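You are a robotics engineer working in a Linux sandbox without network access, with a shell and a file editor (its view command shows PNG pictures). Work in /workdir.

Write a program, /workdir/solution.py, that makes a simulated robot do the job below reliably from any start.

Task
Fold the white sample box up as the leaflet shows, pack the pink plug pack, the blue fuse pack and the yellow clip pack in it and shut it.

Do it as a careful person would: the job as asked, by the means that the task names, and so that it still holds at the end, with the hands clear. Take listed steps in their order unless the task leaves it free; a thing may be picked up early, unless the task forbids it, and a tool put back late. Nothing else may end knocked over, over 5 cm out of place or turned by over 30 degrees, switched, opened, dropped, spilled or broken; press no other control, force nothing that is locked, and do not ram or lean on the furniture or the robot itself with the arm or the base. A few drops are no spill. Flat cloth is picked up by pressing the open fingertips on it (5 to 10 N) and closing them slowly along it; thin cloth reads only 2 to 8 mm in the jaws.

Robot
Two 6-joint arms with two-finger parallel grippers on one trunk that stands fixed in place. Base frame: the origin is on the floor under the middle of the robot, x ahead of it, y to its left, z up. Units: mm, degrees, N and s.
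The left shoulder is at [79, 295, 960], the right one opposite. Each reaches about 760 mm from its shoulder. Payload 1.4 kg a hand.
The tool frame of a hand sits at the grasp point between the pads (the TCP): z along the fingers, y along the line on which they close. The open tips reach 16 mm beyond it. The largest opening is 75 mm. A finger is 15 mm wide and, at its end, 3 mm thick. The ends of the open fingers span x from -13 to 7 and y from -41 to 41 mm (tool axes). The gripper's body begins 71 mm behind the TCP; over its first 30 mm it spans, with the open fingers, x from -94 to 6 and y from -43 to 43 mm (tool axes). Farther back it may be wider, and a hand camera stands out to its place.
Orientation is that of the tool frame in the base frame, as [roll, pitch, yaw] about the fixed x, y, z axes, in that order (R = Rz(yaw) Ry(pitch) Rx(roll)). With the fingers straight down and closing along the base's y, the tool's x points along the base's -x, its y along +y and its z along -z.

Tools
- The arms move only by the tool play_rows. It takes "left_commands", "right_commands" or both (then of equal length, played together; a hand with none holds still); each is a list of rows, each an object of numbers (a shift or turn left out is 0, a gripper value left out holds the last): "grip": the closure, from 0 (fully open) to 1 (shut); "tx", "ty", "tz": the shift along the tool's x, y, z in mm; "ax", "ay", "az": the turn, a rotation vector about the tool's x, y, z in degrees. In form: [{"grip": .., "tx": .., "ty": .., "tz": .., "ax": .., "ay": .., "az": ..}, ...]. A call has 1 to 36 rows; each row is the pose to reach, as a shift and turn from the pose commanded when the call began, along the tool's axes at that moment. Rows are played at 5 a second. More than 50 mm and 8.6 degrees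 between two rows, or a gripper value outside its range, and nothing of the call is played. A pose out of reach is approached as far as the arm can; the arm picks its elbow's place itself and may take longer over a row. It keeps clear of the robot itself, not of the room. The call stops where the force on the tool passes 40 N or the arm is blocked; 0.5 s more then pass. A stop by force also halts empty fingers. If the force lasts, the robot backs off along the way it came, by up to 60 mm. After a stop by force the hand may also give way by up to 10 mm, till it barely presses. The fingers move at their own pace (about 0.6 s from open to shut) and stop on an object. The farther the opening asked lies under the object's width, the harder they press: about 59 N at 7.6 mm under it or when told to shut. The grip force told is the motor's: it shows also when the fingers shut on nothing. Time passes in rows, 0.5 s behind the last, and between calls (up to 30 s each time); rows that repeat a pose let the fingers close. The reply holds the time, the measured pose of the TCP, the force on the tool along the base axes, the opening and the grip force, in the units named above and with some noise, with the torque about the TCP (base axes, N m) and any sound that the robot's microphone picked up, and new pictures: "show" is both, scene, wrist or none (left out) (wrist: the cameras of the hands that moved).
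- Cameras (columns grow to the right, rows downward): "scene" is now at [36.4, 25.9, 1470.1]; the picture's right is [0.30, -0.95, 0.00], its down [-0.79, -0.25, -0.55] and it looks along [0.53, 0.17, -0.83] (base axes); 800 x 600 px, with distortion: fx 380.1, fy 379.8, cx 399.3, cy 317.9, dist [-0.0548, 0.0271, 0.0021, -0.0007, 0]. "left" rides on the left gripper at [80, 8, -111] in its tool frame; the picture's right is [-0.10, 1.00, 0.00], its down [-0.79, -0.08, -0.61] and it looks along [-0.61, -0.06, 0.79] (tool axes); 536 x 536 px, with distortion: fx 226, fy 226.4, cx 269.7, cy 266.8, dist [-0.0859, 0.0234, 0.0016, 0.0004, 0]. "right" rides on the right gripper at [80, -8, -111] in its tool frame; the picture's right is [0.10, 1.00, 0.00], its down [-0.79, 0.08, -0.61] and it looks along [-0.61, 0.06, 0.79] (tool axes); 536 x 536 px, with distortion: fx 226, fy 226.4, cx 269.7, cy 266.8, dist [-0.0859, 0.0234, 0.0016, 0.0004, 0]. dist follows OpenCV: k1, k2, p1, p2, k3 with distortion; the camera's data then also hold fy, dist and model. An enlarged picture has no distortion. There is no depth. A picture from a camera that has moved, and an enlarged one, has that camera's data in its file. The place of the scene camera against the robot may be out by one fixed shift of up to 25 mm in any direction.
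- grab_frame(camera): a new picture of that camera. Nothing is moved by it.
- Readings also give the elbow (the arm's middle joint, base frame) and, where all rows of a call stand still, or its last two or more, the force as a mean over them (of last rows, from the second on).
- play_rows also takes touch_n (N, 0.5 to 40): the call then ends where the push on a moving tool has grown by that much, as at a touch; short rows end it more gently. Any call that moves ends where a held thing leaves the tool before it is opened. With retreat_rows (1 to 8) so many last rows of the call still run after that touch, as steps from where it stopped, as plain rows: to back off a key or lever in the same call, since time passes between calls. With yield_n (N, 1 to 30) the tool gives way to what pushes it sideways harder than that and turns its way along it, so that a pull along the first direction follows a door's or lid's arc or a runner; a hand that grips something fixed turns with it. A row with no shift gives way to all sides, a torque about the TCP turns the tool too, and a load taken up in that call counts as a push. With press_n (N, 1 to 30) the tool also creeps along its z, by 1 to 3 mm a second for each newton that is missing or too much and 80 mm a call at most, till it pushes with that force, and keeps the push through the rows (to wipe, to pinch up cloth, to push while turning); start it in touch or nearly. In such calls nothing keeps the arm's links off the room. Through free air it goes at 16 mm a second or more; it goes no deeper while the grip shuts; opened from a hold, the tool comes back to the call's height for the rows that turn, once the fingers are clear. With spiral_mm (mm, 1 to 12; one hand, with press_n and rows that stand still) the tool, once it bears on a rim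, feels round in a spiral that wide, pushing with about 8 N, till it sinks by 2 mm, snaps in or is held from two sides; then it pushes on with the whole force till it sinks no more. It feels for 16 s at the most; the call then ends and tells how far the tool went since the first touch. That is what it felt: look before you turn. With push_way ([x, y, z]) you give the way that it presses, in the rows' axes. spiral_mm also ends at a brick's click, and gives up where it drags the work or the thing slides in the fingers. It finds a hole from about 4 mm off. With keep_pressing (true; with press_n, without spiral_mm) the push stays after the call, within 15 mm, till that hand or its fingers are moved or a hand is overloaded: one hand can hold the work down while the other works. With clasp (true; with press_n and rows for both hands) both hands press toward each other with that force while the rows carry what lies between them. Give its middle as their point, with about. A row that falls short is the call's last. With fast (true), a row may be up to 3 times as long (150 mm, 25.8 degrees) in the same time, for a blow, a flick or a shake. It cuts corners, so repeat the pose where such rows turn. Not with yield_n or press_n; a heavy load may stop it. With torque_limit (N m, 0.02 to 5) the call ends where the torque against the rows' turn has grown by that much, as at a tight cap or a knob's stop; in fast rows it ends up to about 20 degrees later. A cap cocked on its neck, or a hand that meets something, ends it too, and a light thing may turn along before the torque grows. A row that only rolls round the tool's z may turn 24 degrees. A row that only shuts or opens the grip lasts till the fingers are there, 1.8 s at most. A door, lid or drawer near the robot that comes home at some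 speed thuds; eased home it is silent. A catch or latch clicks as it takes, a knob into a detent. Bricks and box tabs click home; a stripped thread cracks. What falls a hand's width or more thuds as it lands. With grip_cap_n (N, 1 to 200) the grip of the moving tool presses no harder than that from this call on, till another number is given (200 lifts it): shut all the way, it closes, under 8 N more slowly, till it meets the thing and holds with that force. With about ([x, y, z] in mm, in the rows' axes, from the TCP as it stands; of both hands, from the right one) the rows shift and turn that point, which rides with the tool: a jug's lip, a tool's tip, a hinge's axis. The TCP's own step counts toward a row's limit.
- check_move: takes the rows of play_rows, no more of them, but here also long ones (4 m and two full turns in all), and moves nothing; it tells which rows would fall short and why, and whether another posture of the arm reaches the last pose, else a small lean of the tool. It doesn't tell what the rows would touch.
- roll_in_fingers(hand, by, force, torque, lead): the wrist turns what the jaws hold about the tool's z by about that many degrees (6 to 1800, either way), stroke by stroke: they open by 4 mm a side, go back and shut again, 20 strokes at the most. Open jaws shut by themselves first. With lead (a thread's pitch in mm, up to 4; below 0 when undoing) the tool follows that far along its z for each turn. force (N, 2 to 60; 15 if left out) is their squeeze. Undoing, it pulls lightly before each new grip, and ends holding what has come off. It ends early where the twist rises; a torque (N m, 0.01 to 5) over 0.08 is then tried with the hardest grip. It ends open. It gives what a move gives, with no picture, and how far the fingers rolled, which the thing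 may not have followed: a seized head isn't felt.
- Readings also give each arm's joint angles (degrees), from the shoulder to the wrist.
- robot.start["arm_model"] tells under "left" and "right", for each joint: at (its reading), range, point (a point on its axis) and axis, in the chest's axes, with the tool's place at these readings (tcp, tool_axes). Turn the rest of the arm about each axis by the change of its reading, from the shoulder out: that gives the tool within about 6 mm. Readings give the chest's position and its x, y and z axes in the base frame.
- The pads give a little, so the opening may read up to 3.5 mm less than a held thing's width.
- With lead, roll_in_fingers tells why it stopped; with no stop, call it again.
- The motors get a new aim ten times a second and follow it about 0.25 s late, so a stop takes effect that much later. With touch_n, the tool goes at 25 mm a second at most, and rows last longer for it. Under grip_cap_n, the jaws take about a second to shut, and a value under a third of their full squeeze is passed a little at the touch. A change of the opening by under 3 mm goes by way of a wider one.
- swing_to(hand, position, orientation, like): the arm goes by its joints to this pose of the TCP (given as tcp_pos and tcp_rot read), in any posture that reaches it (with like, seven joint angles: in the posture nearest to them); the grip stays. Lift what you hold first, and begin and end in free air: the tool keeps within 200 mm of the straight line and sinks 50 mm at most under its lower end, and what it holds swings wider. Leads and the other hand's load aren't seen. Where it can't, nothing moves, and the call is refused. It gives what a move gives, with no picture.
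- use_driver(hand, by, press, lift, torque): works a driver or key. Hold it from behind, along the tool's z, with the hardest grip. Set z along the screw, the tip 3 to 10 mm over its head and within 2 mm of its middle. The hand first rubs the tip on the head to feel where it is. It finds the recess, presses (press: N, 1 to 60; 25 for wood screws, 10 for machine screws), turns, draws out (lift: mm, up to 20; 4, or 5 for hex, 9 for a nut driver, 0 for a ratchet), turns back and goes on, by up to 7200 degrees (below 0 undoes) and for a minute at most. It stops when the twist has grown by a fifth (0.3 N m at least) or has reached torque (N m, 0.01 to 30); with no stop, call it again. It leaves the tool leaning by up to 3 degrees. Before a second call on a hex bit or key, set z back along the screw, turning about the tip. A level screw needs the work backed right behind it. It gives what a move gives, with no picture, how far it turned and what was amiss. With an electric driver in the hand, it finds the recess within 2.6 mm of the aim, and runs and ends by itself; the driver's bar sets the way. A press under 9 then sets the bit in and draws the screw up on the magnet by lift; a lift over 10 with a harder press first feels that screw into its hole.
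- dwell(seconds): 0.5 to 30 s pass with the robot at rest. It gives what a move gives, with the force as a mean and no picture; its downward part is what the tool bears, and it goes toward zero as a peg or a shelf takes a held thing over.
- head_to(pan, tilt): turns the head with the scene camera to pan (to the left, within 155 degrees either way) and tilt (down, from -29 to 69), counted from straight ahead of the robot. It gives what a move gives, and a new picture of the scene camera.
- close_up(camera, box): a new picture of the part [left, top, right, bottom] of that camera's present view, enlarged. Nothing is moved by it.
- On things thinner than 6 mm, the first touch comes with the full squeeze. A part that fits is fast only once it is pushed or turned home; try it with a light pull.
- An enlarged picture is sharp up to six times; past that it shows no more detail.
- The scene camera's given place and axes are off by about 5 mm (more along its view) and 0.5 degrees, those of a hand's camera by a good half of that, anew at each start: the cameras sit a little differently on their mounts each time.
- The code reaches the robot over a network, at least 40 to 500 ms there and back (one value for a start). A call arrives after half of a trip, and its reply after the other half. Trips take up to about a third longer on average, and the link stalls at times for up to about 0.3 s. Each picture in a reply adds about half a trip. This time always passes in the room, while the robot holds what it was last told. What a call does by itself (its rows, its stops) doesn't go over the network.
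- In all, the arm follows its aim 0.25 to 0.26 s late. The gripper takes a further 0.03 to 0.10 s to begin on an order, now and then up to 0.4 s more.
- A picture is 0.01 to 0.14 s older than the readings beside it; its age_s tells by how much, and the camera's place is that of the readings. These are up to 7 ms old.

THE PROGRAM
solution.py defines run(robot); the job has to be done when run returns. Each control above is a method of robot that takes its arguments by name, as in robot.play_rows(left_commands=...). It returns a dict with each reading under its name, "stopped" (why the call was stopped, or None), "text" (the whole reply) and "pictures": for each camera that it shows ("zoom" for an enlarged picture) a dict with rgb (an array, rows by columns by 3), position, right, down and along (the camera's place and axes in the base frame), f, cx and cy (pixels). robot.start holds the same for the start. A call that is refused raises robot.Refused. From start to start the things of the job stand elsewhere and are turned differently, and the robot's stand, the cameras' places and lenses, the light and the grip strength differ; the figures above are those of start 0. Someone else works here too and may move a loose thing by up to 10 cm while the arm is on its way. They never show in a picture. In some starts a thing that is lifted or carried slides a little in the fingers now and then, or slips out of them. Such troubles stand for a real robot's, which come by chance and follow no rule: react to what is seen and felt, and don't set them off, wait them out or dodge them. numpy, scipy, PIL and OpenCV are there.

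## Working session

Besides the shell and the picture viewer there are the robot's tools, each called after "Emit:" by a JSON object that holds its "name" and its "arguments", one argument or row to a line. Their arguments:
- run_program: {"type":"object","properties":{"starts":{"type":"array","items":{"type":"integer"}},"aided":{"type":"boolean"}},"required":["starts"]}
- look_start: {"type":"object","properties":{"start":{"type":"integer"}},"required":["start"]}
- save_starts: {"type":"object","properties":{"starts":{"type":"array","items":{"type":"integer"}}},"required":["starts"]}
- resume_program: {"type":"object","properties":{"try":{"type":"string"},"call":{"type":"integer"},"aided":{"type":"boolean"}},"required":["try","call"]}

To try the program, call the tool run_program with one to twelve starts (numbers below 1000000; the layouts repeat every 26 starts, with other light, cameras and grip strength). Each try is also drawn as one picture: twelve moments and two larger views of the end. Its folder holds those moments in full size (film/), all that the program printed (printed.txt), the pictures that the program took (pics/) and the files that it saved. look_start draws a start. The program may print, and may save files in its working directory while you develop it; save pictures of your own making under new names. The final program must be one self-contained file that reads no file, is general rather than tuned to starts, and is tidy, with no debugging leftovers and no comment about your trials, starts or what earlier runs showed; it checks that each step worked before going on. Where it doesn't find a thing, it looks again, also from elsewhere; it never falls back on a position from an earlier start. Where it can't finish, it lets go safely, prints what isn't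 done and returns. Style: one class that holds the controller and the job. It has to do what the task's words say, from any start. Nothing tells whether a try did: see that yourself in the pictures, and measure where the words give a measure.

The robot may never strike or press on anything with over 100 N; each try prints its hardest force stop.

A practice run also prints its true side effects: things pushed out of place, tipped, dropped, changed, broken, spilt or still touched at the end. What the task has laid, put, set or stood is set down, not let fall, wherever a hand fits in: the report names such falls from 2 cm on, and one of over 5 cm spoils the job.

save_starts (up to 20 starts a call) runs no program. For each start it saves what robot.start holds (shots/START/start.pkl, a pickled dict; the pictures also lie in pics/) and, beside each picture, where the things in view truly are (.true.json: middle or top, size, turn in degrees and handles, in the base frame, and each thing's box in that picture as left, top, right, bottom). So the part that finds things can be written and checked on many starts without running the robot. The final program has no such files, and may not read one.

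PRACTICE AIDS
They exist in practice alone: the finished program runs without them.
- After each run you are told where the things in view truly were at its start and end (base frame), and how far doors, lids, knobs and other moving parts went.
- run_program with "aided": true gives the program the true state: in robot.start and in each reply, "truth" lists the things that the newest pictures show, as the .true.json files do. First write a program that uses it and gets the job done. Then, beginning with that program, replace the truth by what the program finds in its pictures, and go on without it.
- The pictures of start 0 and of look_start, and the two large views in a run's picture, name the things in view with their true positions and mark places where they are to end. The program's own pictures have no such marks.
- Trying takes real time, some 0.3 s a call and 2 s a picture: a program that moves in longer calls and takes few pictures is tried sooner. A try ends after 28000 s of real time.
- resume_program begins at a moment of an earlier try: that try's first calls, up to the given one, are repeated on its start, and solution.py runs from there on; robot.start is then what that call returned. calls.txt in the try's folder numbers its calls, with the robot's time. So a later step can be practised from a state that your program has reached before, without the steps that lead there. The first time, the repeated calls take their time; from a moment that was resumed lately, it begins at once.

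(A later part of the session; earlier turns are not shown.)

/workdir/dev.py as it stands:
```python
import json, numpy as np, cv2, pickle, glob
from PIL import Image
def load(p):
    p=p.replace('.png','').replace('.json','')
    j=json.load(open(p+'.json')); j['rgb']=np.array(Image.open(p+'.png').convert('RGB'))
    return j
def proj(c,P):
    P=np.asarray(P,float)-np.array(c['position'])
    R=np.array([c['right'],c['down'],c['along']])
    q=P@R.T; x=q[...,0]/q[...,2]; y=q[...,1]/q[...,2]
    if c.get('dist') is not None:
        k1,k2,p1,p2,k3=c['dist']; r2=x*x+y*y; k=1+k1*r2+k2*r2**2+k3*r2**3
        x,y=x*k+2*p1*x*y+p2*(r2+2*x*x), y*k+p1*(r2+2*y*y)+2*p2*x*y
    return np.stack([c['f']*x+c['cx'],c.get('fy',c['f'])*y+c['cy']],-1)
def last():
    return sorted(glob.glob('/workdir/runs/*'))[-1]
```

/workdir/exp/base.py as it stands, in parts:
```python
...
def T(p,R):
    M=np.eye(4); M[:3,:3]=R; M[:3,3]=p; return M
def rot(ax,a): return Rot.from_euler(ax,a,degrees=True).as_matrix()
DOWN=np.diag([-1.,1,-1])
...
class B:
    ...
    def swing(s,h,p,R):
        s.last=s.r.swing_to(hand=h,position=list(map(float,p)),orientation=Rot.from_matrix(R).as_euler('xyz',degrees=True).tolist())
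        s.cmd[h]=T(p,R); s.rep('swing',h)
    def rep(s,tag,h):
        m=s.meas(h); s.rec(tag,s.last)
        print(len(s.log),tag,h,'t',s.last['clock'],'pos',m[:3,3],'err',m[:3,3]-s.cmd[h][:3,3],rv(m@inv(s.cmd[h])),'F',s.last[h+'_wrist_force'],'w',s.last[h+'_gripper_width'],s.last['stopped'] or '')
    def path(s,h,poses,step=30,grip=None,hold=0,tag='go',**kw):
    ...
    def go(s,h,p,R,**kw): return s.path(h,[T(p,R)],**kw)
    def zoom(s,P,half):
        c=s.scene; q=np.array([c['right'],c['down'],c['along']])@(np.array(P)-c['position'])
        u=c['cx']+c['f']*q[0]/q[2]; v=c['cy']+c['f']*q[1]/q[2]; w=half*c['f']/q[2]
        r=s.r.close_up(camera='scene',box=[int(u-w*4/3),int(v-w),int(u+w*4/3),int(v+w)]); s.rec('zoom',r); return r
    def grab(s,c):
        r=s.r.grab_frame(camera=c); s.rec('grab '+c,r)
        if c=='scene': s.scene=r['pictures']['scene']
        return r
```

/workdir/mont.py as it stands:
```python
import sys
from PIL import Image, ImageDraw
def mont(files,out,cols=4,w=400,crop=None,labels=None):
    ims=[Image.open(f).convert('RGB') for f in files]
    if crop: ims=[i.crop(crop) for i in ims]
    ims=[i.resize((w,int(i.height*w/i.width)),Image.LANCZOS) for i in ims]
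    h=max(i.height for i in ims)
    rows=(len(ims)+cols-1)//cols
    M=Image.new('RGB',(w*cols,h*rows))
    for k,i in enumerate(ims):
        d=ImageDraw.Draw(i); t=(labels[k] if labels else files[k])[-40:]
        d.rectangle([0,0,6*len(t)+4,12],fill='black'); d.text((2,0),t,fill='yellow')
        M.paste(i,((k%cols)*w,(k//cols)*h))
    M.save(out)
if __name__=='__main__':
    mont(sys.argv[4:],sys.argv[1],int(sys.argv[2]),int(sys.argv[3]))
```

View /workdir/pics/m.png

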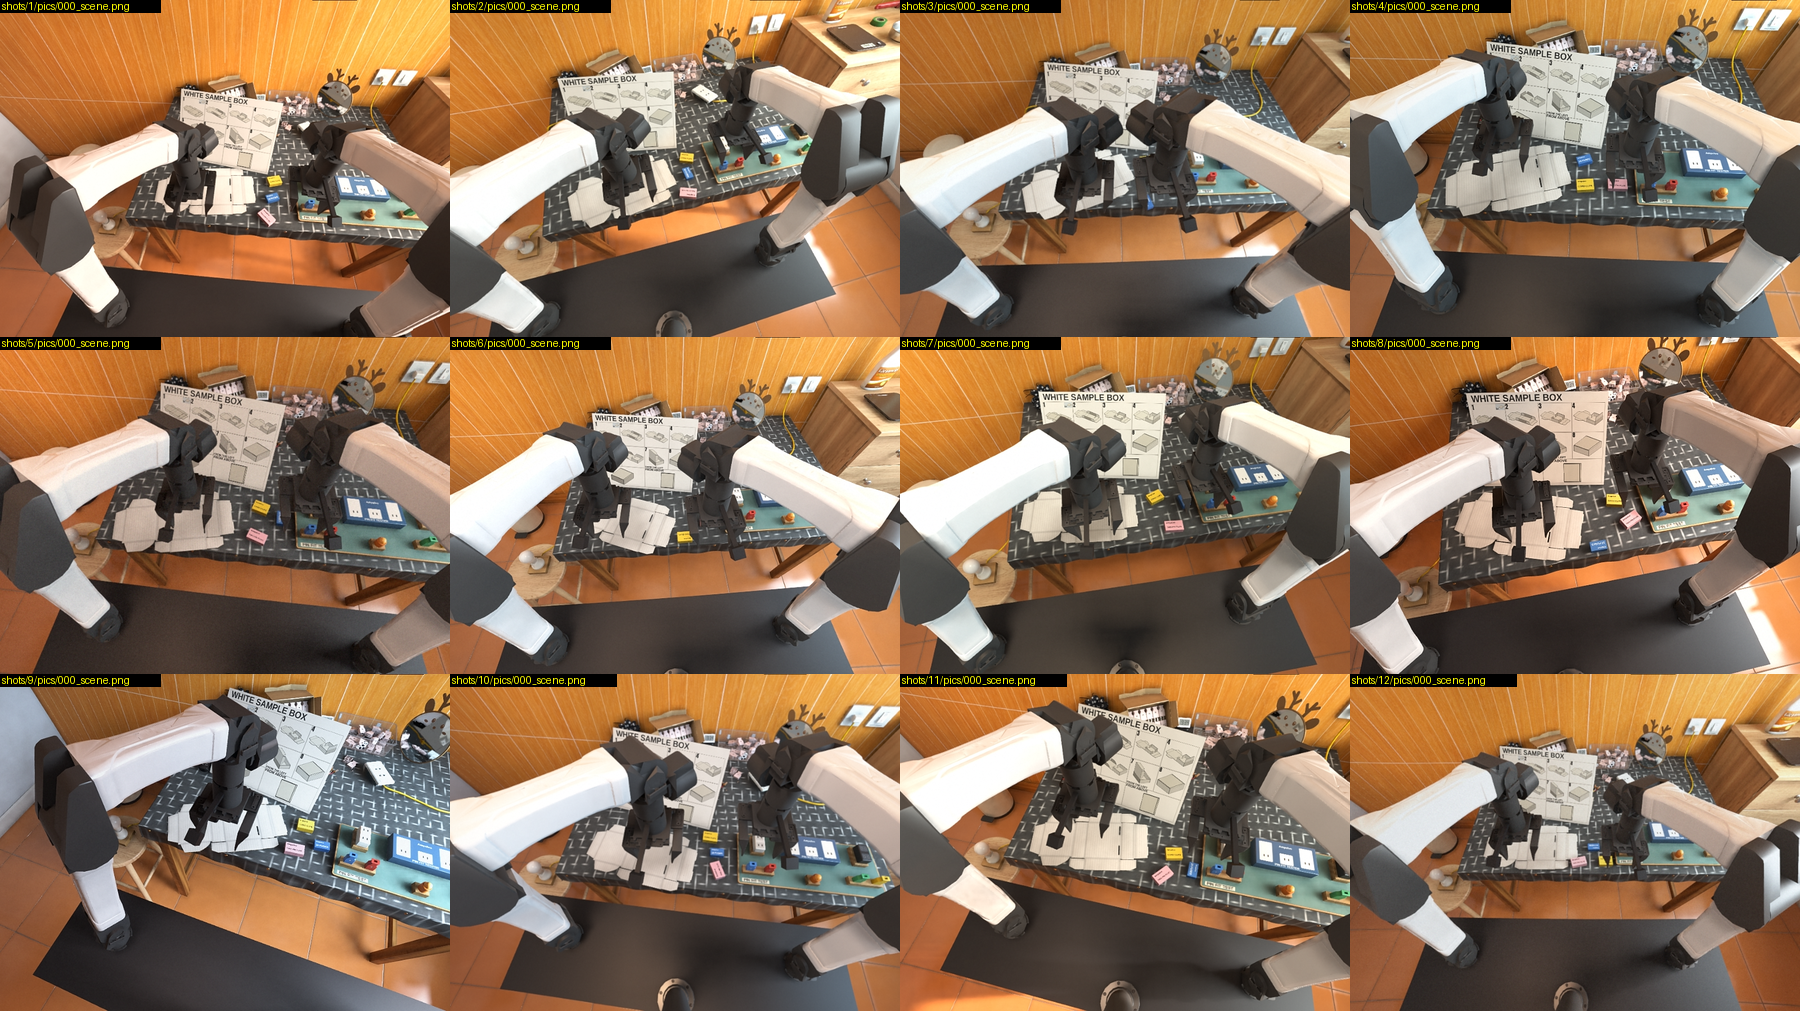

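```bash
cd /workdir; ls runs/003_start0/pics/*.png runs/003_start0; rm pics/m.png; python3 mont.py pics/m.png 4 480 runs/003_start0/pics/*_zoom.png
```

```text
runs/003_start0/pics/000_left.png
runs/003_start0/pics/000_right.png
runs/003_start0/pics/000_scene.png
runs/003_start0/pics/002_zoom.png
runs/003_start0/pics/004_zoom.png
runs/003_start0/pics/005_zoom.png
runs/003_start0/pics/008_zoom.png
runs/003_start0/pics/009_zoom.png
runs/003_start0/pics/011_zoom.png
runs/003_start0/pics/012_zoom.png
runs/003_start0/pics/015_zoom.png
runs/003_start0/pics/016_zoom.png
runs/003_start0/pics/018_zoom.png
runs/003_start0/pics/019_zoom.png
runs/003_start0/pics/022_zoom.png
runs/003_start0/pics/023_zoom.png

runs/003_start0:
calls.txt
film
film.png
log.pkl
pics
printed.txt
solution.py
```

View /workdir/pics/m.png

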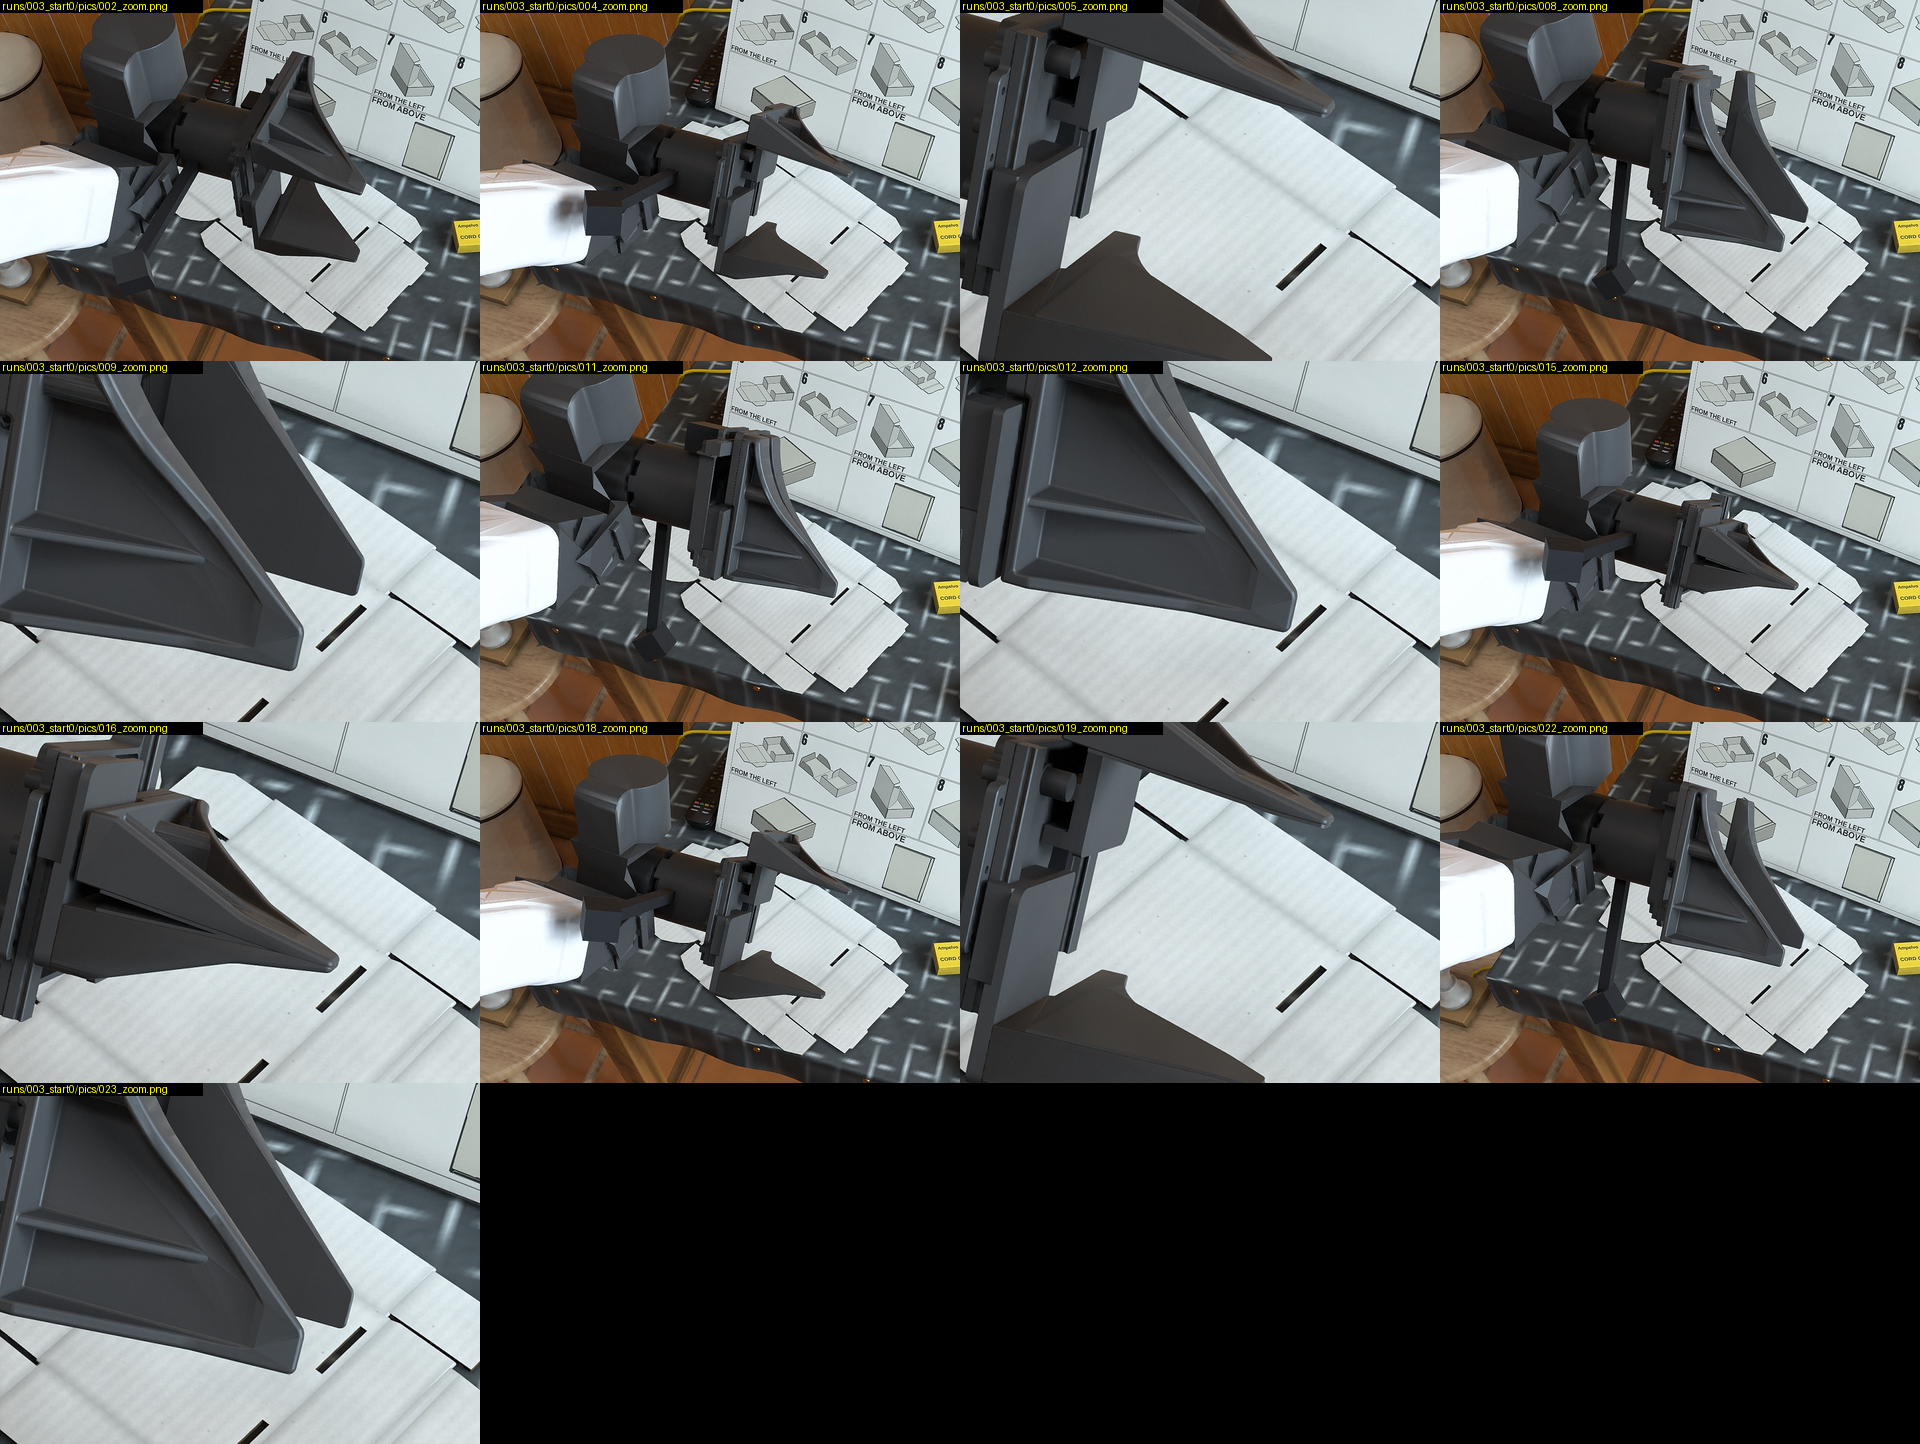

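```bash
cd /workdir; cat runs/003_start0/calls.txt | tr '\n' ';'; python3 - <<'E'
from dev import *
exec(open('exp/base.py').read())
log=pickle.load(open('runs/003_start0/log.pkl','rb'))
def M(i): r=log[i-1][1]; return T(r['left_tcp_pos'],rot('xyz',r['left_tcp_rot']))
print(log[8][1]['text'][:200]); print(log[11][1]['text'])
out=[]
for pic,i,ax,s,zr,ur,off in (('012',9,0,7,(-80,30),(-80,20),0),('005',3,1,7,(-80,30),(-20,80),3),('011',9,0,3,(-227,30),(-110,110),0),('004',3,1,3,(-227,30),(-110,110),0)):
    c=load(f'runs/003_start0/pics/{pic}_zoom')
    Z,U=np.meshgrid(np.arange(*zr,1/s),np.arange(*ur,1/s))
    P=np.zeros(Z.shape+(3,)); P[...,2]=Z; P[...,ax]=U; P[...,1-ax]=off
    if pic=='005': P[...,1]*=-1
    m=M(i); uv=proj(c,P@m[:3,:3].T+m[:3,3]).astype(np.float32)
    im=cv2.remap(c['rgb'],uv[...,0],uv[...,1],cv2.INTER_CUBIC)
    im=(255*(im/255)**0.6).astype(np.uint8)
    g=10 if s>4 else 20
    for z in range(-220,zr[1],g):
        for u in range(-120,ur[1],g):
            p=(int((z-zr[0])*s),int((u-ur[0])*s)); cv2.circle(im,p,1,(255,0,0))
            if z==20: cv2.putText(im,str(u),p,0,0.4,(0,0,255))
            if u==0: cv2.putText(im,str(z),(p[0],12),0,0.4,(0,0,255))
    out.append(im[:,:770])
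Image.fromarray(np.vstack([np.hstack(out[:2]),np.hstack(out[2:])])).save('pics/m.png')
E
```

```text
1 1.6 s swing_to;2 1.9 s close_up;3 3.7 s play_rows;4 4.0 s close_up;5 4.4 s close_up;6 8.0 s play_rows;7 8.3 s close_up;8 8.7 s close_up;9 11.0 s play_rows;10 11.2 s close_up;11 11.6 s close_up;12 15.4 s play_rows;13 15.9 s close_up;14 16.3 s close_up;15 18.7 s play_rows;16 19.0 s close_up;17 19.3 s close_up;18 23.6 s play_rows;19 23.9 s close_up;20 24.2 s close_up;clock: 11.0
left_tcp_pos: [300.5, 100.2, 1100.0]
left_tcp_rot: [-90.1, 55.0, 179.9]
left_wrist_force: [0.8, -0.2, -0.4]
left_mean force: [-0.06, 0.03, 0.07]
left_torque: [0.0, 0.0, 0.01]
left_gripper_
clock: 15.4
left_tcp_pos: [299.7, 100.8, 1097.8]
left_tcp_rot: [-92.0, -41.4, -179.1]
left_wrist_force: [-1.4, -0.1, 0.4]
left_torque: [0.0, -0.02, -0.03]
left_gripper_width: 0.0
left_grip_force: 45.8
left_joint angles: [6.8, -6.8, 0.0, 142.0, -31.7, 6.5, 118.0]
left_elbow: [49.1, 300.9, 1221.9]
left hand out of reach, approached as far as the arm can: row 15 (row 15: joint 6 at its end (1 is at the shoulder); short by 2.0 mm and 7.0 degrees)
right_tcp_pos: [276.0, -440.9, 980.4]
right_tcp_rot: [-179.1, 0.0, 179.8]
right_wrist_force: [0.1, -0.3, 0.0]
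right_torque: [0.0, -0.02, 0.03]
right_gripper_width: 74.9
right_grip_force: 0.0
right_joint angles: [-28.1, 4.8, 0.0, 99.5, 75.3, 90.8, -27.9]
right_elbow: [96.8, -320.1, 1223.0]
left joints allow a turn about the tool's z of: [240.0, 0.0]
chest position: [0.1, 0.2, 960.2]
chest axes: [[1.0, 0.0, 0.0], [0.0, 1.0, 0.0], [0.0, 0.0, 1.0]]
head pan, tilt: [17.4, 56.4]
```

View /workdir/pics/m.png

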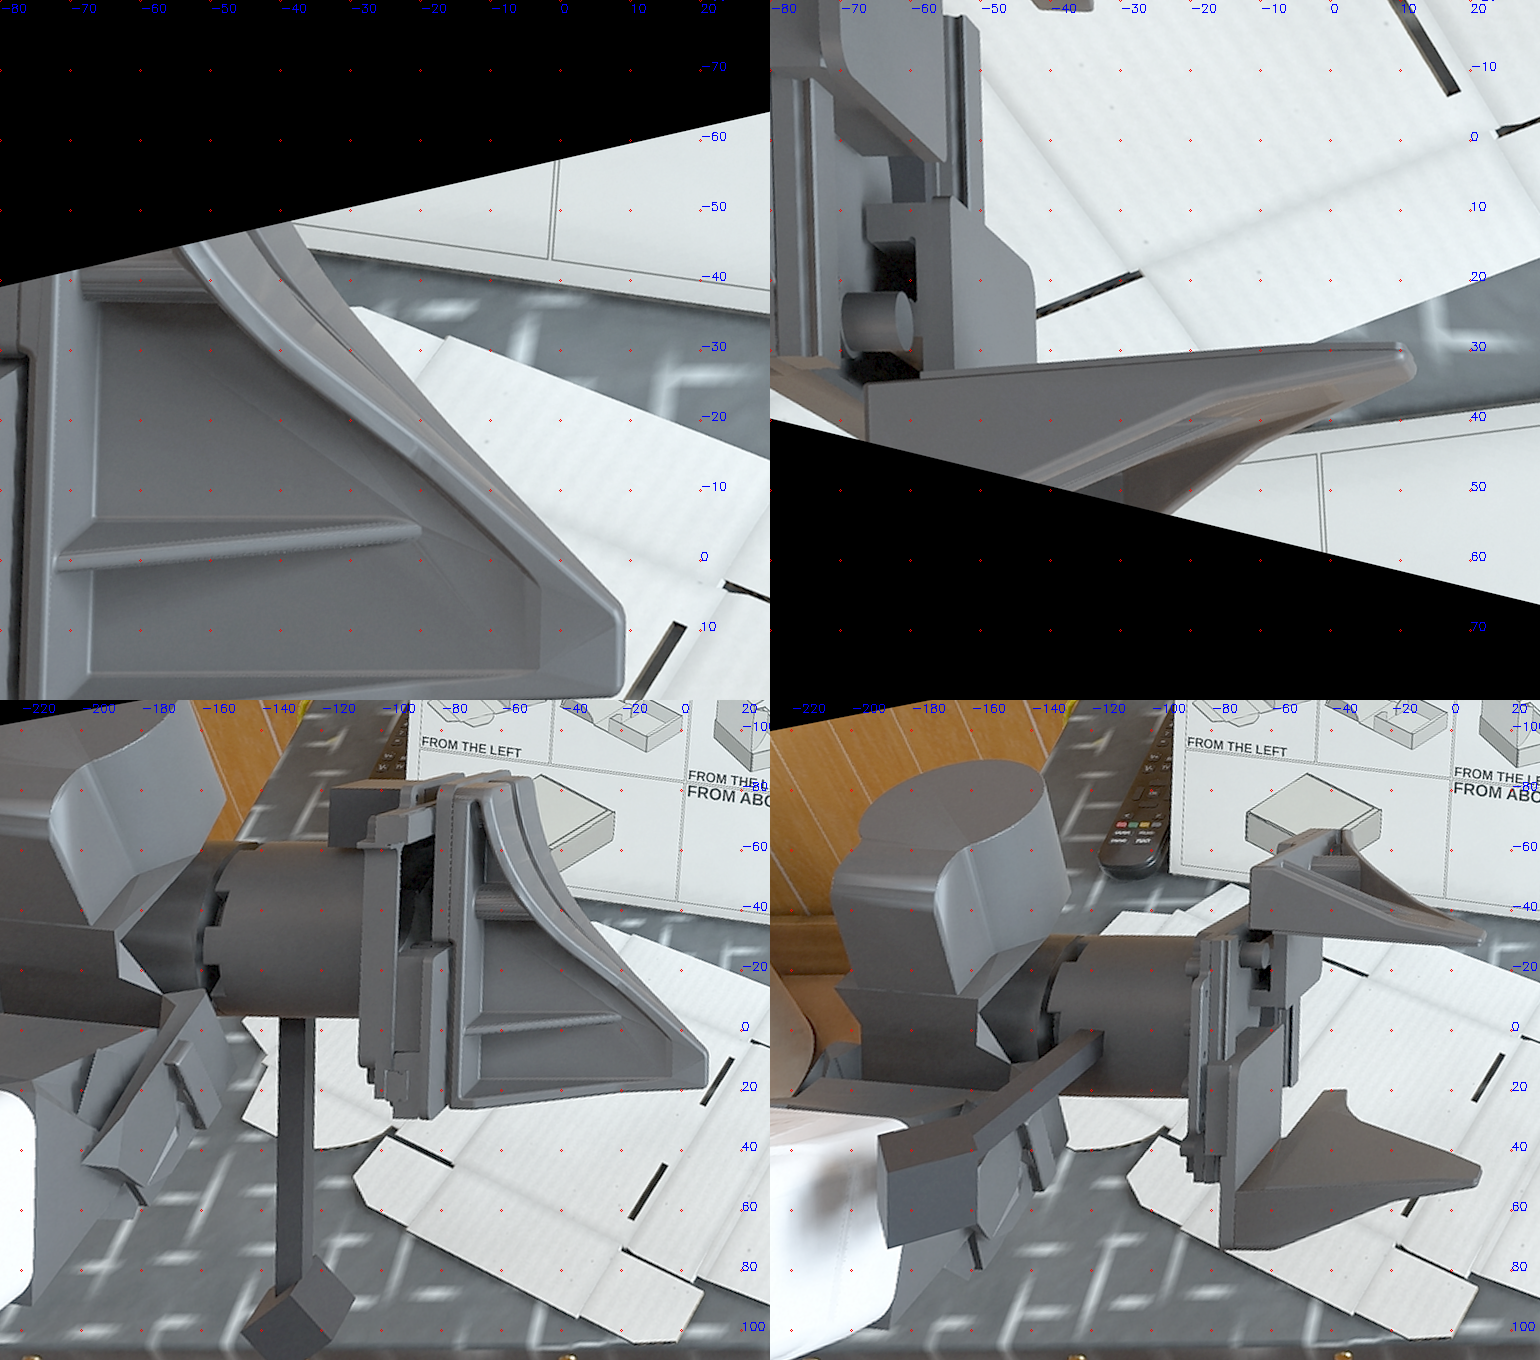

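```bash
cd /workdir
cat > exp/e2.py <<'E'
def run(robot):
    b=B(robot); b.scene=robot.start['pictures']['scene']
    t=[t for t in robot.start['truth'] if t['name']=='white sample box'][0]
    C=np.array(t['centre'])-[0,0,1]; Rb=rot('z',t['yaw'])
    data=[]
    def snap(h):
        r=b.grab(h); data.append((h,{k:v for k,v in b.last.items() if k!='pictures'},r['pictures'][h],r.get('truth')))
    b.swing('left',[250,450,1000],DOWN); b.swing('right',[250,-450,1000],DOWN)
    r=b.zoom(C+Rb@[0,45,0],190); data.append(('scene',None,r['pictures']['zoom'],r.get('truth')))
    for h,sg in (('left',1),('right',-1)):
        for i,(p,yaw,tx,ty) in enumerate([([0,40,180],0,0,0),([0,40,100],0,0,0),([0,40,40],0,0,0),([0,0,40],30,0,0),([0,0,40],60,0,0),([0,0,40],90,0,0),([0,0,40],90,20,0),([0,0,40],90,40,0),([0,0,60],0,25,0),([0,0,60],0,45,0),([-60,0,60],0,20,25),([60,0,60],0,20,25),([0,40,100],0,0,0)]):
            b.go(h,C+Rb@p,Rb@rot('y',-ty)@rot('x',-sg*tx)@rot('z',-sg*yaw)@DOWN,hold=2)
            snap(h)
        r=robot.close_up(camera=h,box=[170,170,370,370]); 
        b.go(h,C+Rb@[0,0,60],Rb@rot('x',-sg*20)@DOWN,grip=1,hold=4); snap(h)
        r=robot.close_up(camera=h,box=[170,170,370,370]); 
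        b.go(h,[250,sg*450,1000],DOWN)
    pickle.dump((data,robot.start['truth'],robot.start['arm_model']),open('data.pkl','wb'))
E
sed -i "s/^        print(len(s.log),tag/        if not getattr(s,'quiet',0): print(len(s.log),tag/" exp/base.py; sed -i 's/^    data=\[\]/    data=[]; b.quiet=1/' exp/e2.py; cat exp/base.py exp/e2.py > solution.py
```

```text
(no output)
```

Emit:
{"name": "run_program", "arguments": {
  "starts": [2,10],
  "aided": true
}}

```text
start 2: the program ran to its end; ended at 74 s after 65 calls; force stops 0; side effects: none; picture: runs/004_start2/film.png
truly, at the start (base frame, mm): white sample box middle [438.0, 37.0, 751.0], turned 9.0 degrees; pink plug pack middle [345.0, -156.0, 759.0], turned 70.0 degrees; white sample box inside top [438.0, 38.0, 753.0], turned 9.0 degrees; blue fuse pack middle [428.0, -179.0, 759.0], turned -174.0 degrees; yellow clip pack middle [502.0, -196.0, 759.0], turned -112.0 degrees; blue trial plug middle [405.0, -315.0, 794.0], turned -90.0 degrees; red trial plug middle [405.0, -380.0, 794.0], turned -90.0 degrees; white sample box left side middle [346.0, 22.0, 751.0], turned to 0.0 degrees (shut 90.0, open 0.0); white sample box left back ear middle [333.0, 103.0, 751.0], turned to 0.0 degrees (shut 90.0, open 0.0); white sample box left front ear middle [360.0, -63.0, 751.0], turned to -0.0 degrees (shut 90.0, open 0.0); white twin adaptor middle [507.0, -350.0, 786.0], turned -90.0 degrees; white sample box left lid wing middle [330.0, 185.0, 751.0], turned to 0.0 degrees (shut 90.0, open 0.0); white sample box back wall middle [425.0, 119.0, 751.0], turned to -0.0 degrees (shut 90.0, open 0.0); white sample box front wall middle [452.0, -46.0, 751.0], turned to -0.0 degrees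 (shut 90.0, open 0.0); white sample box wall top middle [456.0, -70.0, 751.0], turned to -0.0 degrees (shut 90.0, open 0.0); orange pilot light middle [390.0, -540.0, 789.0], turned -90.0 degrees
truly, at the end (base frame, mm): white sample box middle [438.0, 37.0, 751.0], turned 9.0 degrees; pink plug pack middle [345.0, -156.0, 759.0], turned 70.0 degrees; white sample box inside top [438.0, 38.0, 753.0], turned 9.0 degrees; blue fuse pack middle [428.0, -179.0, 759.0], turned -174.0 degrees; yellow clip pack middle [502.0, -196.0, 759.0], turned -112.0 degrees; orange pilot light middle [390.0, -540.0, 789.0], turned -90.0 degrees; red trial plug middle [405.0, -380.0, 794.0], turned -90.0 degrees; white sample box lid flap middle [400.0, 268.0, 751.0], turned to 0.0 degrees (shut 90.0, open 0.0); pin fit test work board middle [460.0, -540.0, 765.0], turned -90.0 degrees; blue trial plug middle [405.0, -315.0, 794.0], turned -90.0 degrees; white sample box left lid wing middle [330.0, 185.0, 751.0], turned to 0.0 degrees (shut 90.0, open 0.0); pin fit tester middle [508.0, -540.0, 780.0], turned -90.0 degrees; white sample box lid middle [412.0, 196.0, 751.0], turned to -0.0 degrees (shut 90.0, open 0.0); white twin adaptor middle [507.0, -350.0, 786.0], turned -90.0 degrees; white sample box right lid wing middle [493.0, 212.0, 751.0], turned to 0.0 degrees (shut 90.0, open 0.0); white sample box left back ear middle [333.0, 103.0, 751.0], turned to 0.0 degrees (shut 90.0, open 0.0)
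truly, parts that move: white sample box left side turns from 90 (shut) to 0 (open) degrees: 0 at the start, 0 to 0 on the way, 0 at the end; white sample box left back ear turns from 90 (shut) to 0 (open) degrees: 0 at the start, 0 to 0 on the way, 0 at the end; white sample box left front ear turns from 90 (shut) to 0 (open) degrees: -0 at the start, -0 to -0 on the way, -0 at the end; white sample box left lid wing turns from 90 (shut) to 0 (open) degrees: 0 at the start, 0 to 0 on the way, 0 at the end; white sample box back wall turns from 90 (shut) to 0 (open) degrees: -0 at the start, -0 to -0 on the way, -0 at the end; white sample box front wall turns from 90 (shut) to 0 (open) degrees: -0 at the start, -0 to -0 on the way, -0 at the end; white sample box wall top turns from 90 (shut) to 0 (open) degrees: -0 at the start, -0 to -0 on the way, -0 at the end; white sample box inner wall turns from 90 (shut) to 0 (open) degrees: 0 at the start, 0 to 0 on the way, 0 at the end

start 10: the program ran to its end; ended at 86 s after 65 calls; force stops 0; side effects: none; picture: runs/004_start10/film.png
truly, at the start (base frame, mm): white sample box middle [374.0, 131.0, 751.0], turned -8.0 degrees; pink plug pack middle [344.0, -105.0, 759.0], turned 23.0 degrees; white sample box inside top [374.0, 133.0, 753.0], turned -8.0 degrees; blue fuse pack middle [415.0, -102.0, 759.0], turned -88.0 degrees; yellow clip pack middle [480.0, -74.0, 759.0], turned -93.0 degrees; blue trial plug middle [355.0, -215.0, 794.0], turned -90.0 degrees; red trial plug middle [355.0, -280.0, 794.0], turned -90.0 degrees; white sample box left front ear middle [271.0, 59.0, 751.0], turned to -0.0 degrees (shut 90.0, open 0.0); white sample box left side middle [282.0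, 143.0, 751.0], turned to -0.0 degrees (shut 90.0, open 0.0); white twin adaptor middle [457.0, -250.0, 786.0], turned -90.0 degrees; white sample box front wall middle [363.0, 49.0, 751.0], turned to -0.0 degrees (shut 90.0, open 0.0); white sample box wall top middle [360.0, 24.0, 751.0], turned to -0.0 degrees (shut 90.0, open 0.0); white sample box inner wall middle [357.0, 0.0, 751.0], turned to 0.0 degrees (shut 90.0, open 0.0); white sample box left back ear middle [293.0, 225.0, 751.0], turned to 0.0 degrees (shut 90.0, open 0.0); white sample box back wall middle [385.0, 214.0, 751.0], turned to -0.0 degrees (shut 90.0, open 0.0); white sample box right front ear middle [455.0, 34.0, 751.0], turned to -0.0 degrees (shut 90.0, open 0.0)
truly, at the end (base frame, mm): white sample box middle [374.0, 131.0, 751.0], turned -8.0 degrees; pink plug pack middle [344.0, -105.0, 759.0], turned 23.0 degrees; white sample box inside top [374.0, 133.0, 753.0], turned -8.0 degrees; blue fuse pack middle [415.0, -102.0, 759.0], turned -88.0 degrees; yellow clip pack middle [480.0, -74.0, 759.0], turned -93.0 degrees; orange pilot light middle [340.0, -440.0, 789.0], turned -90.0 degrees; white sample box left lid wing middle [314.0, 305.0, 751.0], turned to 0.0 degrees (shut 90.0, open 0.0); white sample box lid flap middle [405.0, 364.0, 751.0], turned to 0.0 degrees (shut 90.0, open 0.0); pin fit test work board middle [410.0, -440.0, 765.0], turned -90.0 degrees; white sample box lid middle [395.0, 291.0, 751.0], turned to -0.0 degrees (shut 90.0, open 0.0); white sample box left back ear middle [293.0, 225.0, 751.0], turned to 0.0 degrees (shut 90.0, open 0.0); pin fit tester middle [458.0, -440.0, 780.0], turned -90.0 degrees; white sample box back wall middle [385.0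, 214.0, 751.0], turned to -0.0 degrees (shut 90.0, open 0.0); white sample box right lid wing middle [478.0, 283.0, 751.0], turned to 0.0 degrees (shut 90.0, open 0.0); red trial plug middle [355.0, -280.0, 794.0], turned -90.0 degrees; white sample box left side middle [282.0, 143.0, 751.0], turned to -0.0 degrees (shut 90.0, open 0.0)
truly, parts that move: white sample box left front ear turns from 90 (shut) to 0 (open) degrees: -0 at the start, -0 to -0 on the way, -0 at the end; white sample box left side turns from 90 (shut) to 0 (open) degrees: -0 at the start, -0 to -0 on the way, -0 at the end; white sample box front wall turns from 90 (shut) to 0 (open) degrees: -0 at the start, -0 to -0 on the way, -0 at the end; white sample box wall top turns from 90 (shut) to 0 (open) degrees: -0 at the start, -0 to -0 on the way, -0 at the end; white sample box inner wall turns from 90 (shut) to 0 (open) degrees: 0 at the start, 0 to 0 on the way, 0 at the end; white sample box left back ear turns from 90 (shut) to 0 (open) degrees: 0 at the start, 0 to 0 on the way, 0 at the end; white sample box back wall turns from 90 (shut) to 0 (open) degrees: -0 at the start, -0 to -0 on the way, -0 at the end; white sample box right front ear turns from 90 (shut) to 0 (open) degrees: -0 at the start, -0 to -0 on the way, -0 at the end
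```

```bash
cd /workdir; ls runs runs/*_start2 runs/*_start2/pics | tr '\n' ' '
```

```text
runs: 002_start0 003_start0 004_start10 004_start2  runs/004_start2: calls.txt data.pkl film film.png log.pkl pics printed.txt solution.py  runs/004_start2/pics: 000_left.json 000_left.png 000_right.json 000_right.png 000_scene.json 000_scene.png 003_zoom.json 003_zoom.png 006_left.json 006_left.png 008_left.json 008_left.png 010_left.json 010_left.png 013_left.json 013_left.png 015_left.json 015_left.png 017_left.json 017_left.png 020_left.json 020_left.png 022_left.json 022_left.png 025_left.json 025_left.png 027_left.json 027_left.png 029_left.json 029_left.png 032_left.json 032_left.png 034_left.json 034_left.png 035_zoom.json 035_zoom.png 037_left.json 037_left.png 038_zoom.json 038_zoom.png 042_right.json 042_right.png 045_right.json 045_right.png 047_right.json 047_right.png 049_right.json 049_right.png 052_right.json 052_right.png 054_right.json 054_right.png 056_right.json 056_right.png 059_right.json 059_right.png 061_right.json 061_right.png 064_right.json 064_right.png 066_right.json 066_right.png 068_right.json 068_right.png 071_right.json 071_right.png 072_zoom.json 072_zoom.png 074_right.json 074_right.png 075_zoom.json 075_zoom.png 
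```

```bash
cd /workdir; rm pics/m.png; python3 mont.py pics/m.png 3 536 runs/004_start2/pics/{006_left,010_left,022_left,027_left,037_left,038_zoom}.png; cat runs/004_start2/pics/038_zoom.json; python3 - <<'E'
import pickle
d,_,_=pickle.load(open('runs/004_start2/data.pkl','rb'))
for k in (0,1,3,7,17): print(d[k][0],[t['name'].replace('white sample box','') for t in d[k][3]])
print([t['name'].replace('white sample box','') for t in d[3][1]['truth']])
E
```

```text
{"position": [350.7, 70.1, 911.7], "right": [-0.0501, 0.9409, -0.3352], "down": [0.7581, 0.2543, 0.6005], "along": [0.6502, -0.2241, -0.726], "f": 586.0, "cx": 267.2, "cy": 259.8, "age_s": 0.07}scene ['', 'pink plug pack', ' inside', 'blue fuse pack', 'yellow clip pack', 'red trial plug', 'orange pilot light', 'blue trial plug', 'pin fit test work board', 'white twin adaptor', ' lid flap', 'pin fit tester', ' left lid wing', ' lid', ' right lid wing', ' left back ear']
left ['', 'pink plug pack', ' inside', 'blue fuse pack', 'yellow clip pack', ' back wall', ' left side', ' right side', ' left back ear', ' right back ear', ' front wall', ' lid', ' wall top', ' left front ear', ' right front ear', ' left lid wing']
left ['', 'pink plug pack', ' inside', 'blue fuse pack', 'yellow clip pack', ' back wall', ' left side', ' right side', ' left back ear', ' right back ear', ' front wall', ' lid', ' wall top', ' left front ear', ' right front ear', ' left lid wing']
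left ['', 'pink plug pack', ' inside', 'blue fuse pack', 'yellow clip pack', ' front wall', ' left side', ' back wall', ' wall top', ' right side', ' left front ear', ' inner wall', ' right front ear', ' left back ear', ' right back ear', ' lid']
right ['', 'pink plug pack', ' inside', 'blue fuse pack', 'yellow clip pack', ' left front ear', ' front wall', ' left side', ' wall top', ' inner wall', ' left back ear', ' back wall', ' right front ear', ' right side', ' right back ear', ' left lid wing']
['', 'pink plug pack', ' inside', 'blue fuse pack', 'yellow clip pack', ' back wall', ' left side', ' right side', ' left back ear', ' right back ear', ' front wall', ' lid', ' wall top', ' left front ear', ' right front ear', ' left lid wing']
```

View /workdir/pics/m.png

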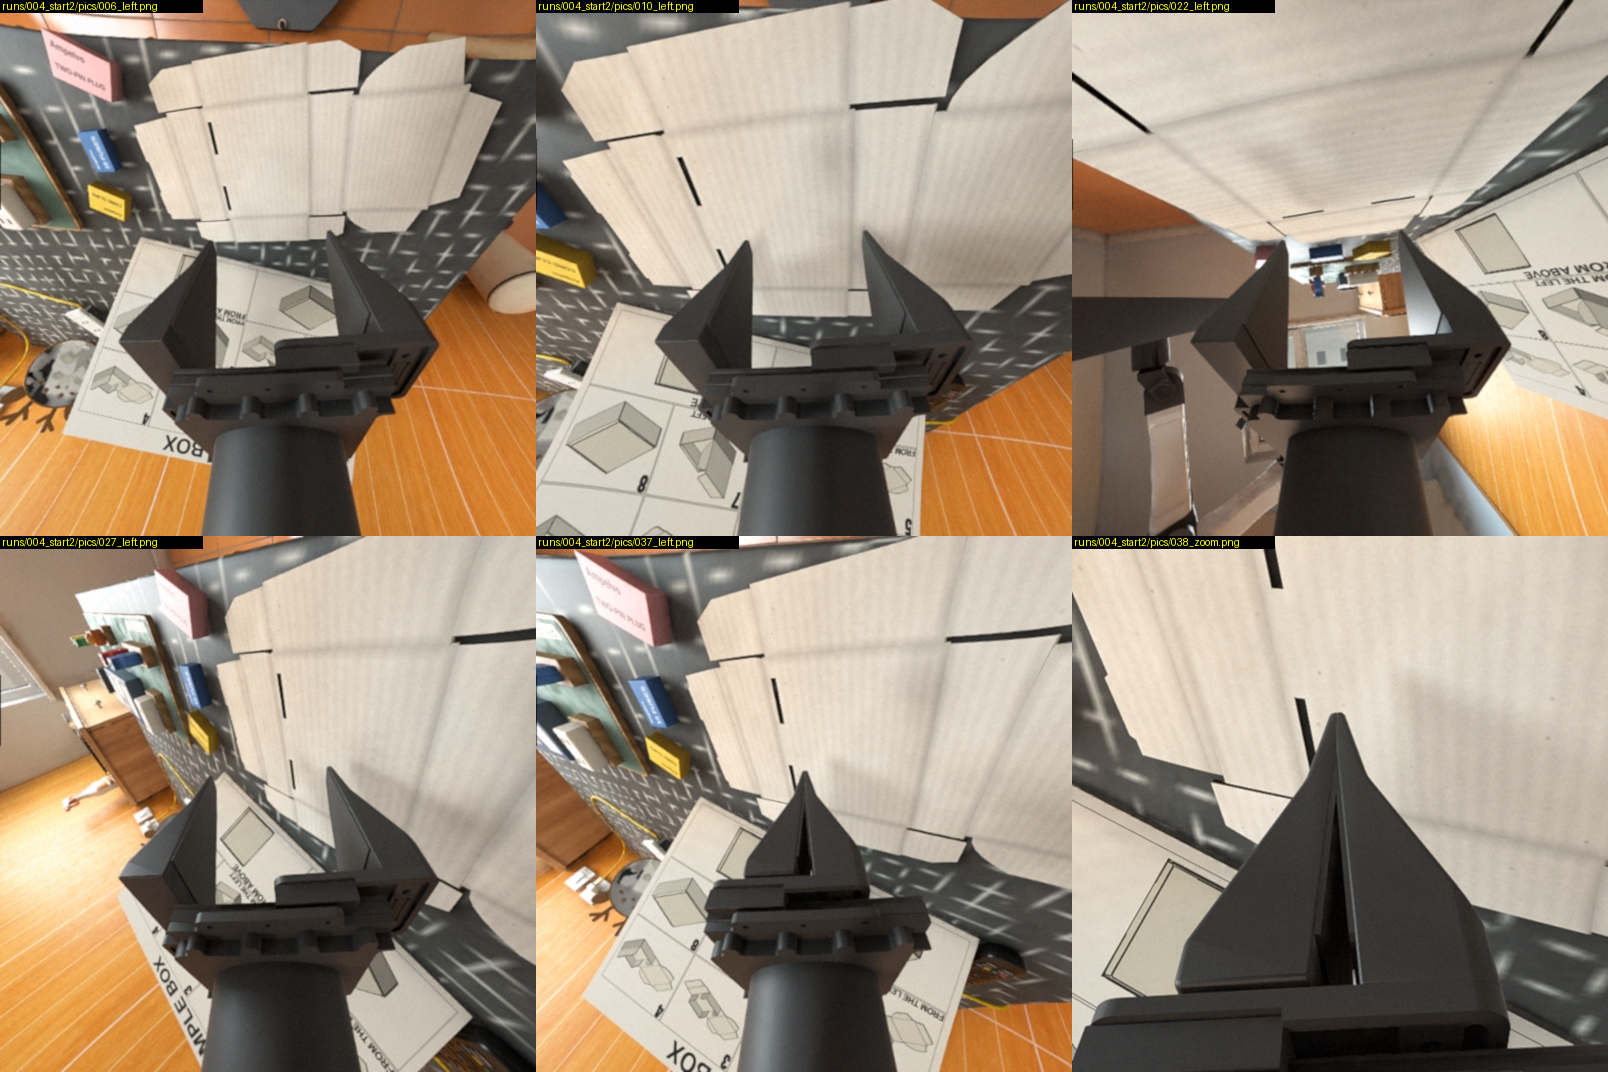

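```bash
cd /workdir; python3 - <<'E'
import json,glob,pickle,numpy as np
from scipy.optimize import least_squares
np.set_printoptions(precision=2,suppress=True)
obs={}
def add(s,ts):
    for t in ts:
        if t['name'].startswith('white sample box') and 'centre' in t:
            n=t['name'][17:]
            obs[s,n+' c']=t['centre'][:2]
            if 'pivot' in t: obs[s,n+' p']=t['pivot'][:2]
            if 'handles' in t: obs[s,n+' h']=t['handles'][0][:2]
for s in range(13):
    for f in glob.glob(f'/workdir/shots/{s}/pics/*.true.json'): add(s,json.load(open(f))['things'])
for s in (2,10):
    for d in pickle.load(open(f'runs/004_start{s}/data.pkl','rb'))[0]: add(s,d[3])
names=sorted({n for _,n in obs})
yaw0=[-24,6,9,20,16,12,-21,-5,-18,26,-8,11,1]
def res(x):
    P=x[:39].reshape(13,3); Q=x[39:].reshape(-1,2); r=[]
    for (s,n),o in obs.items():
        a=P[s,2]; q=Q[names.index(n)]
        r+=[P[s,0]+q[0]*np.cos(a)-q[1]*np.sin(a)-o[0],P[s,1]+q[0]*np.sin(a)+q[1]*np.cos(a)-o[1]]
    r+=list(100*Q[names.index(' c')])+[10*Q[names.index(n)][0] for n in ('lid c','lid p','lid flap c','inner wall c','back wall c')]
    for n in names:
        if n.startswith('left'): r+=list(10*(Q[names.index(n)]*[-1,1]-Q[names.index(n.replace('left','right'))]))
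    return r
x0=np.r_[np.array([[*obs[s,' c'],np.radians(yaw0[s])] for s in range(13)]).ravel(),np.zeros(2*len(names))]
x=least_squares(res,x0).x
for n,q in zip(names,x[39:].reshape(-1,2)):
    if 'left' not in n: print(n,q)
P=x[:39].reshape(13,3); P[:,2]=np.degrees(P[:,2]); print(P.round(2).tolist())
E
```

```text
 c [-0. -0.]
back wall c [-0.02 83.4 ]
back wall p [-0.36 61.63]
front wall c [ -0.58 -83.27]
front wall p [ -0.49 -61.58]
inner wall c [  -0.04 -132.61]
inner wall h [  -0.52 -145.59]
inner wall p [  -0.37 -111.32]
lid c [ -0.01 161.36]
lid flap c [ -0.01 234.77]
lid flap h [ -0.04 244.74]
lid flap p [  0.08 217.65]
lid p [ -0.01 104.7 ]
right back ear c [93.11 82.72]
right back ear h [ 84.91 100.84]
right back ear p [93.9  58.24]
right front ear c [ 93.37 -85.29]
right front ear h [  85.28 -106.14]
right front ear p [ 93.9  -58.07]
right lid wing c [ 82.83 164.16]
right lid wing h [ 94.1  173.56]
right lid wing p [ 67.02 161.48]
right side c [93.56  0.26]
right side p [71.53  0.13]
wall top c [  -0.39 -108.12]
wall top p [  -0.45 -104.67]
[[509.47, 207.41, -24.04], [523.08, 91.5, 6.13], [438.55, 36.56, 9.38], [494.17, 110.5, 20.1], [447.91, 195.56, 15.83], [422.86, 188.62, 11.77], [481.6, 126.06, -20.94], [458.36, 42.52, -4.73], [410.2, 37.25, -17.57], [549.2, 150.11, 25.99], [374.6, 131.08, -7.47], [404.28, 164.1, 11.22], [499.37, 137.39, 0.96]]
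```

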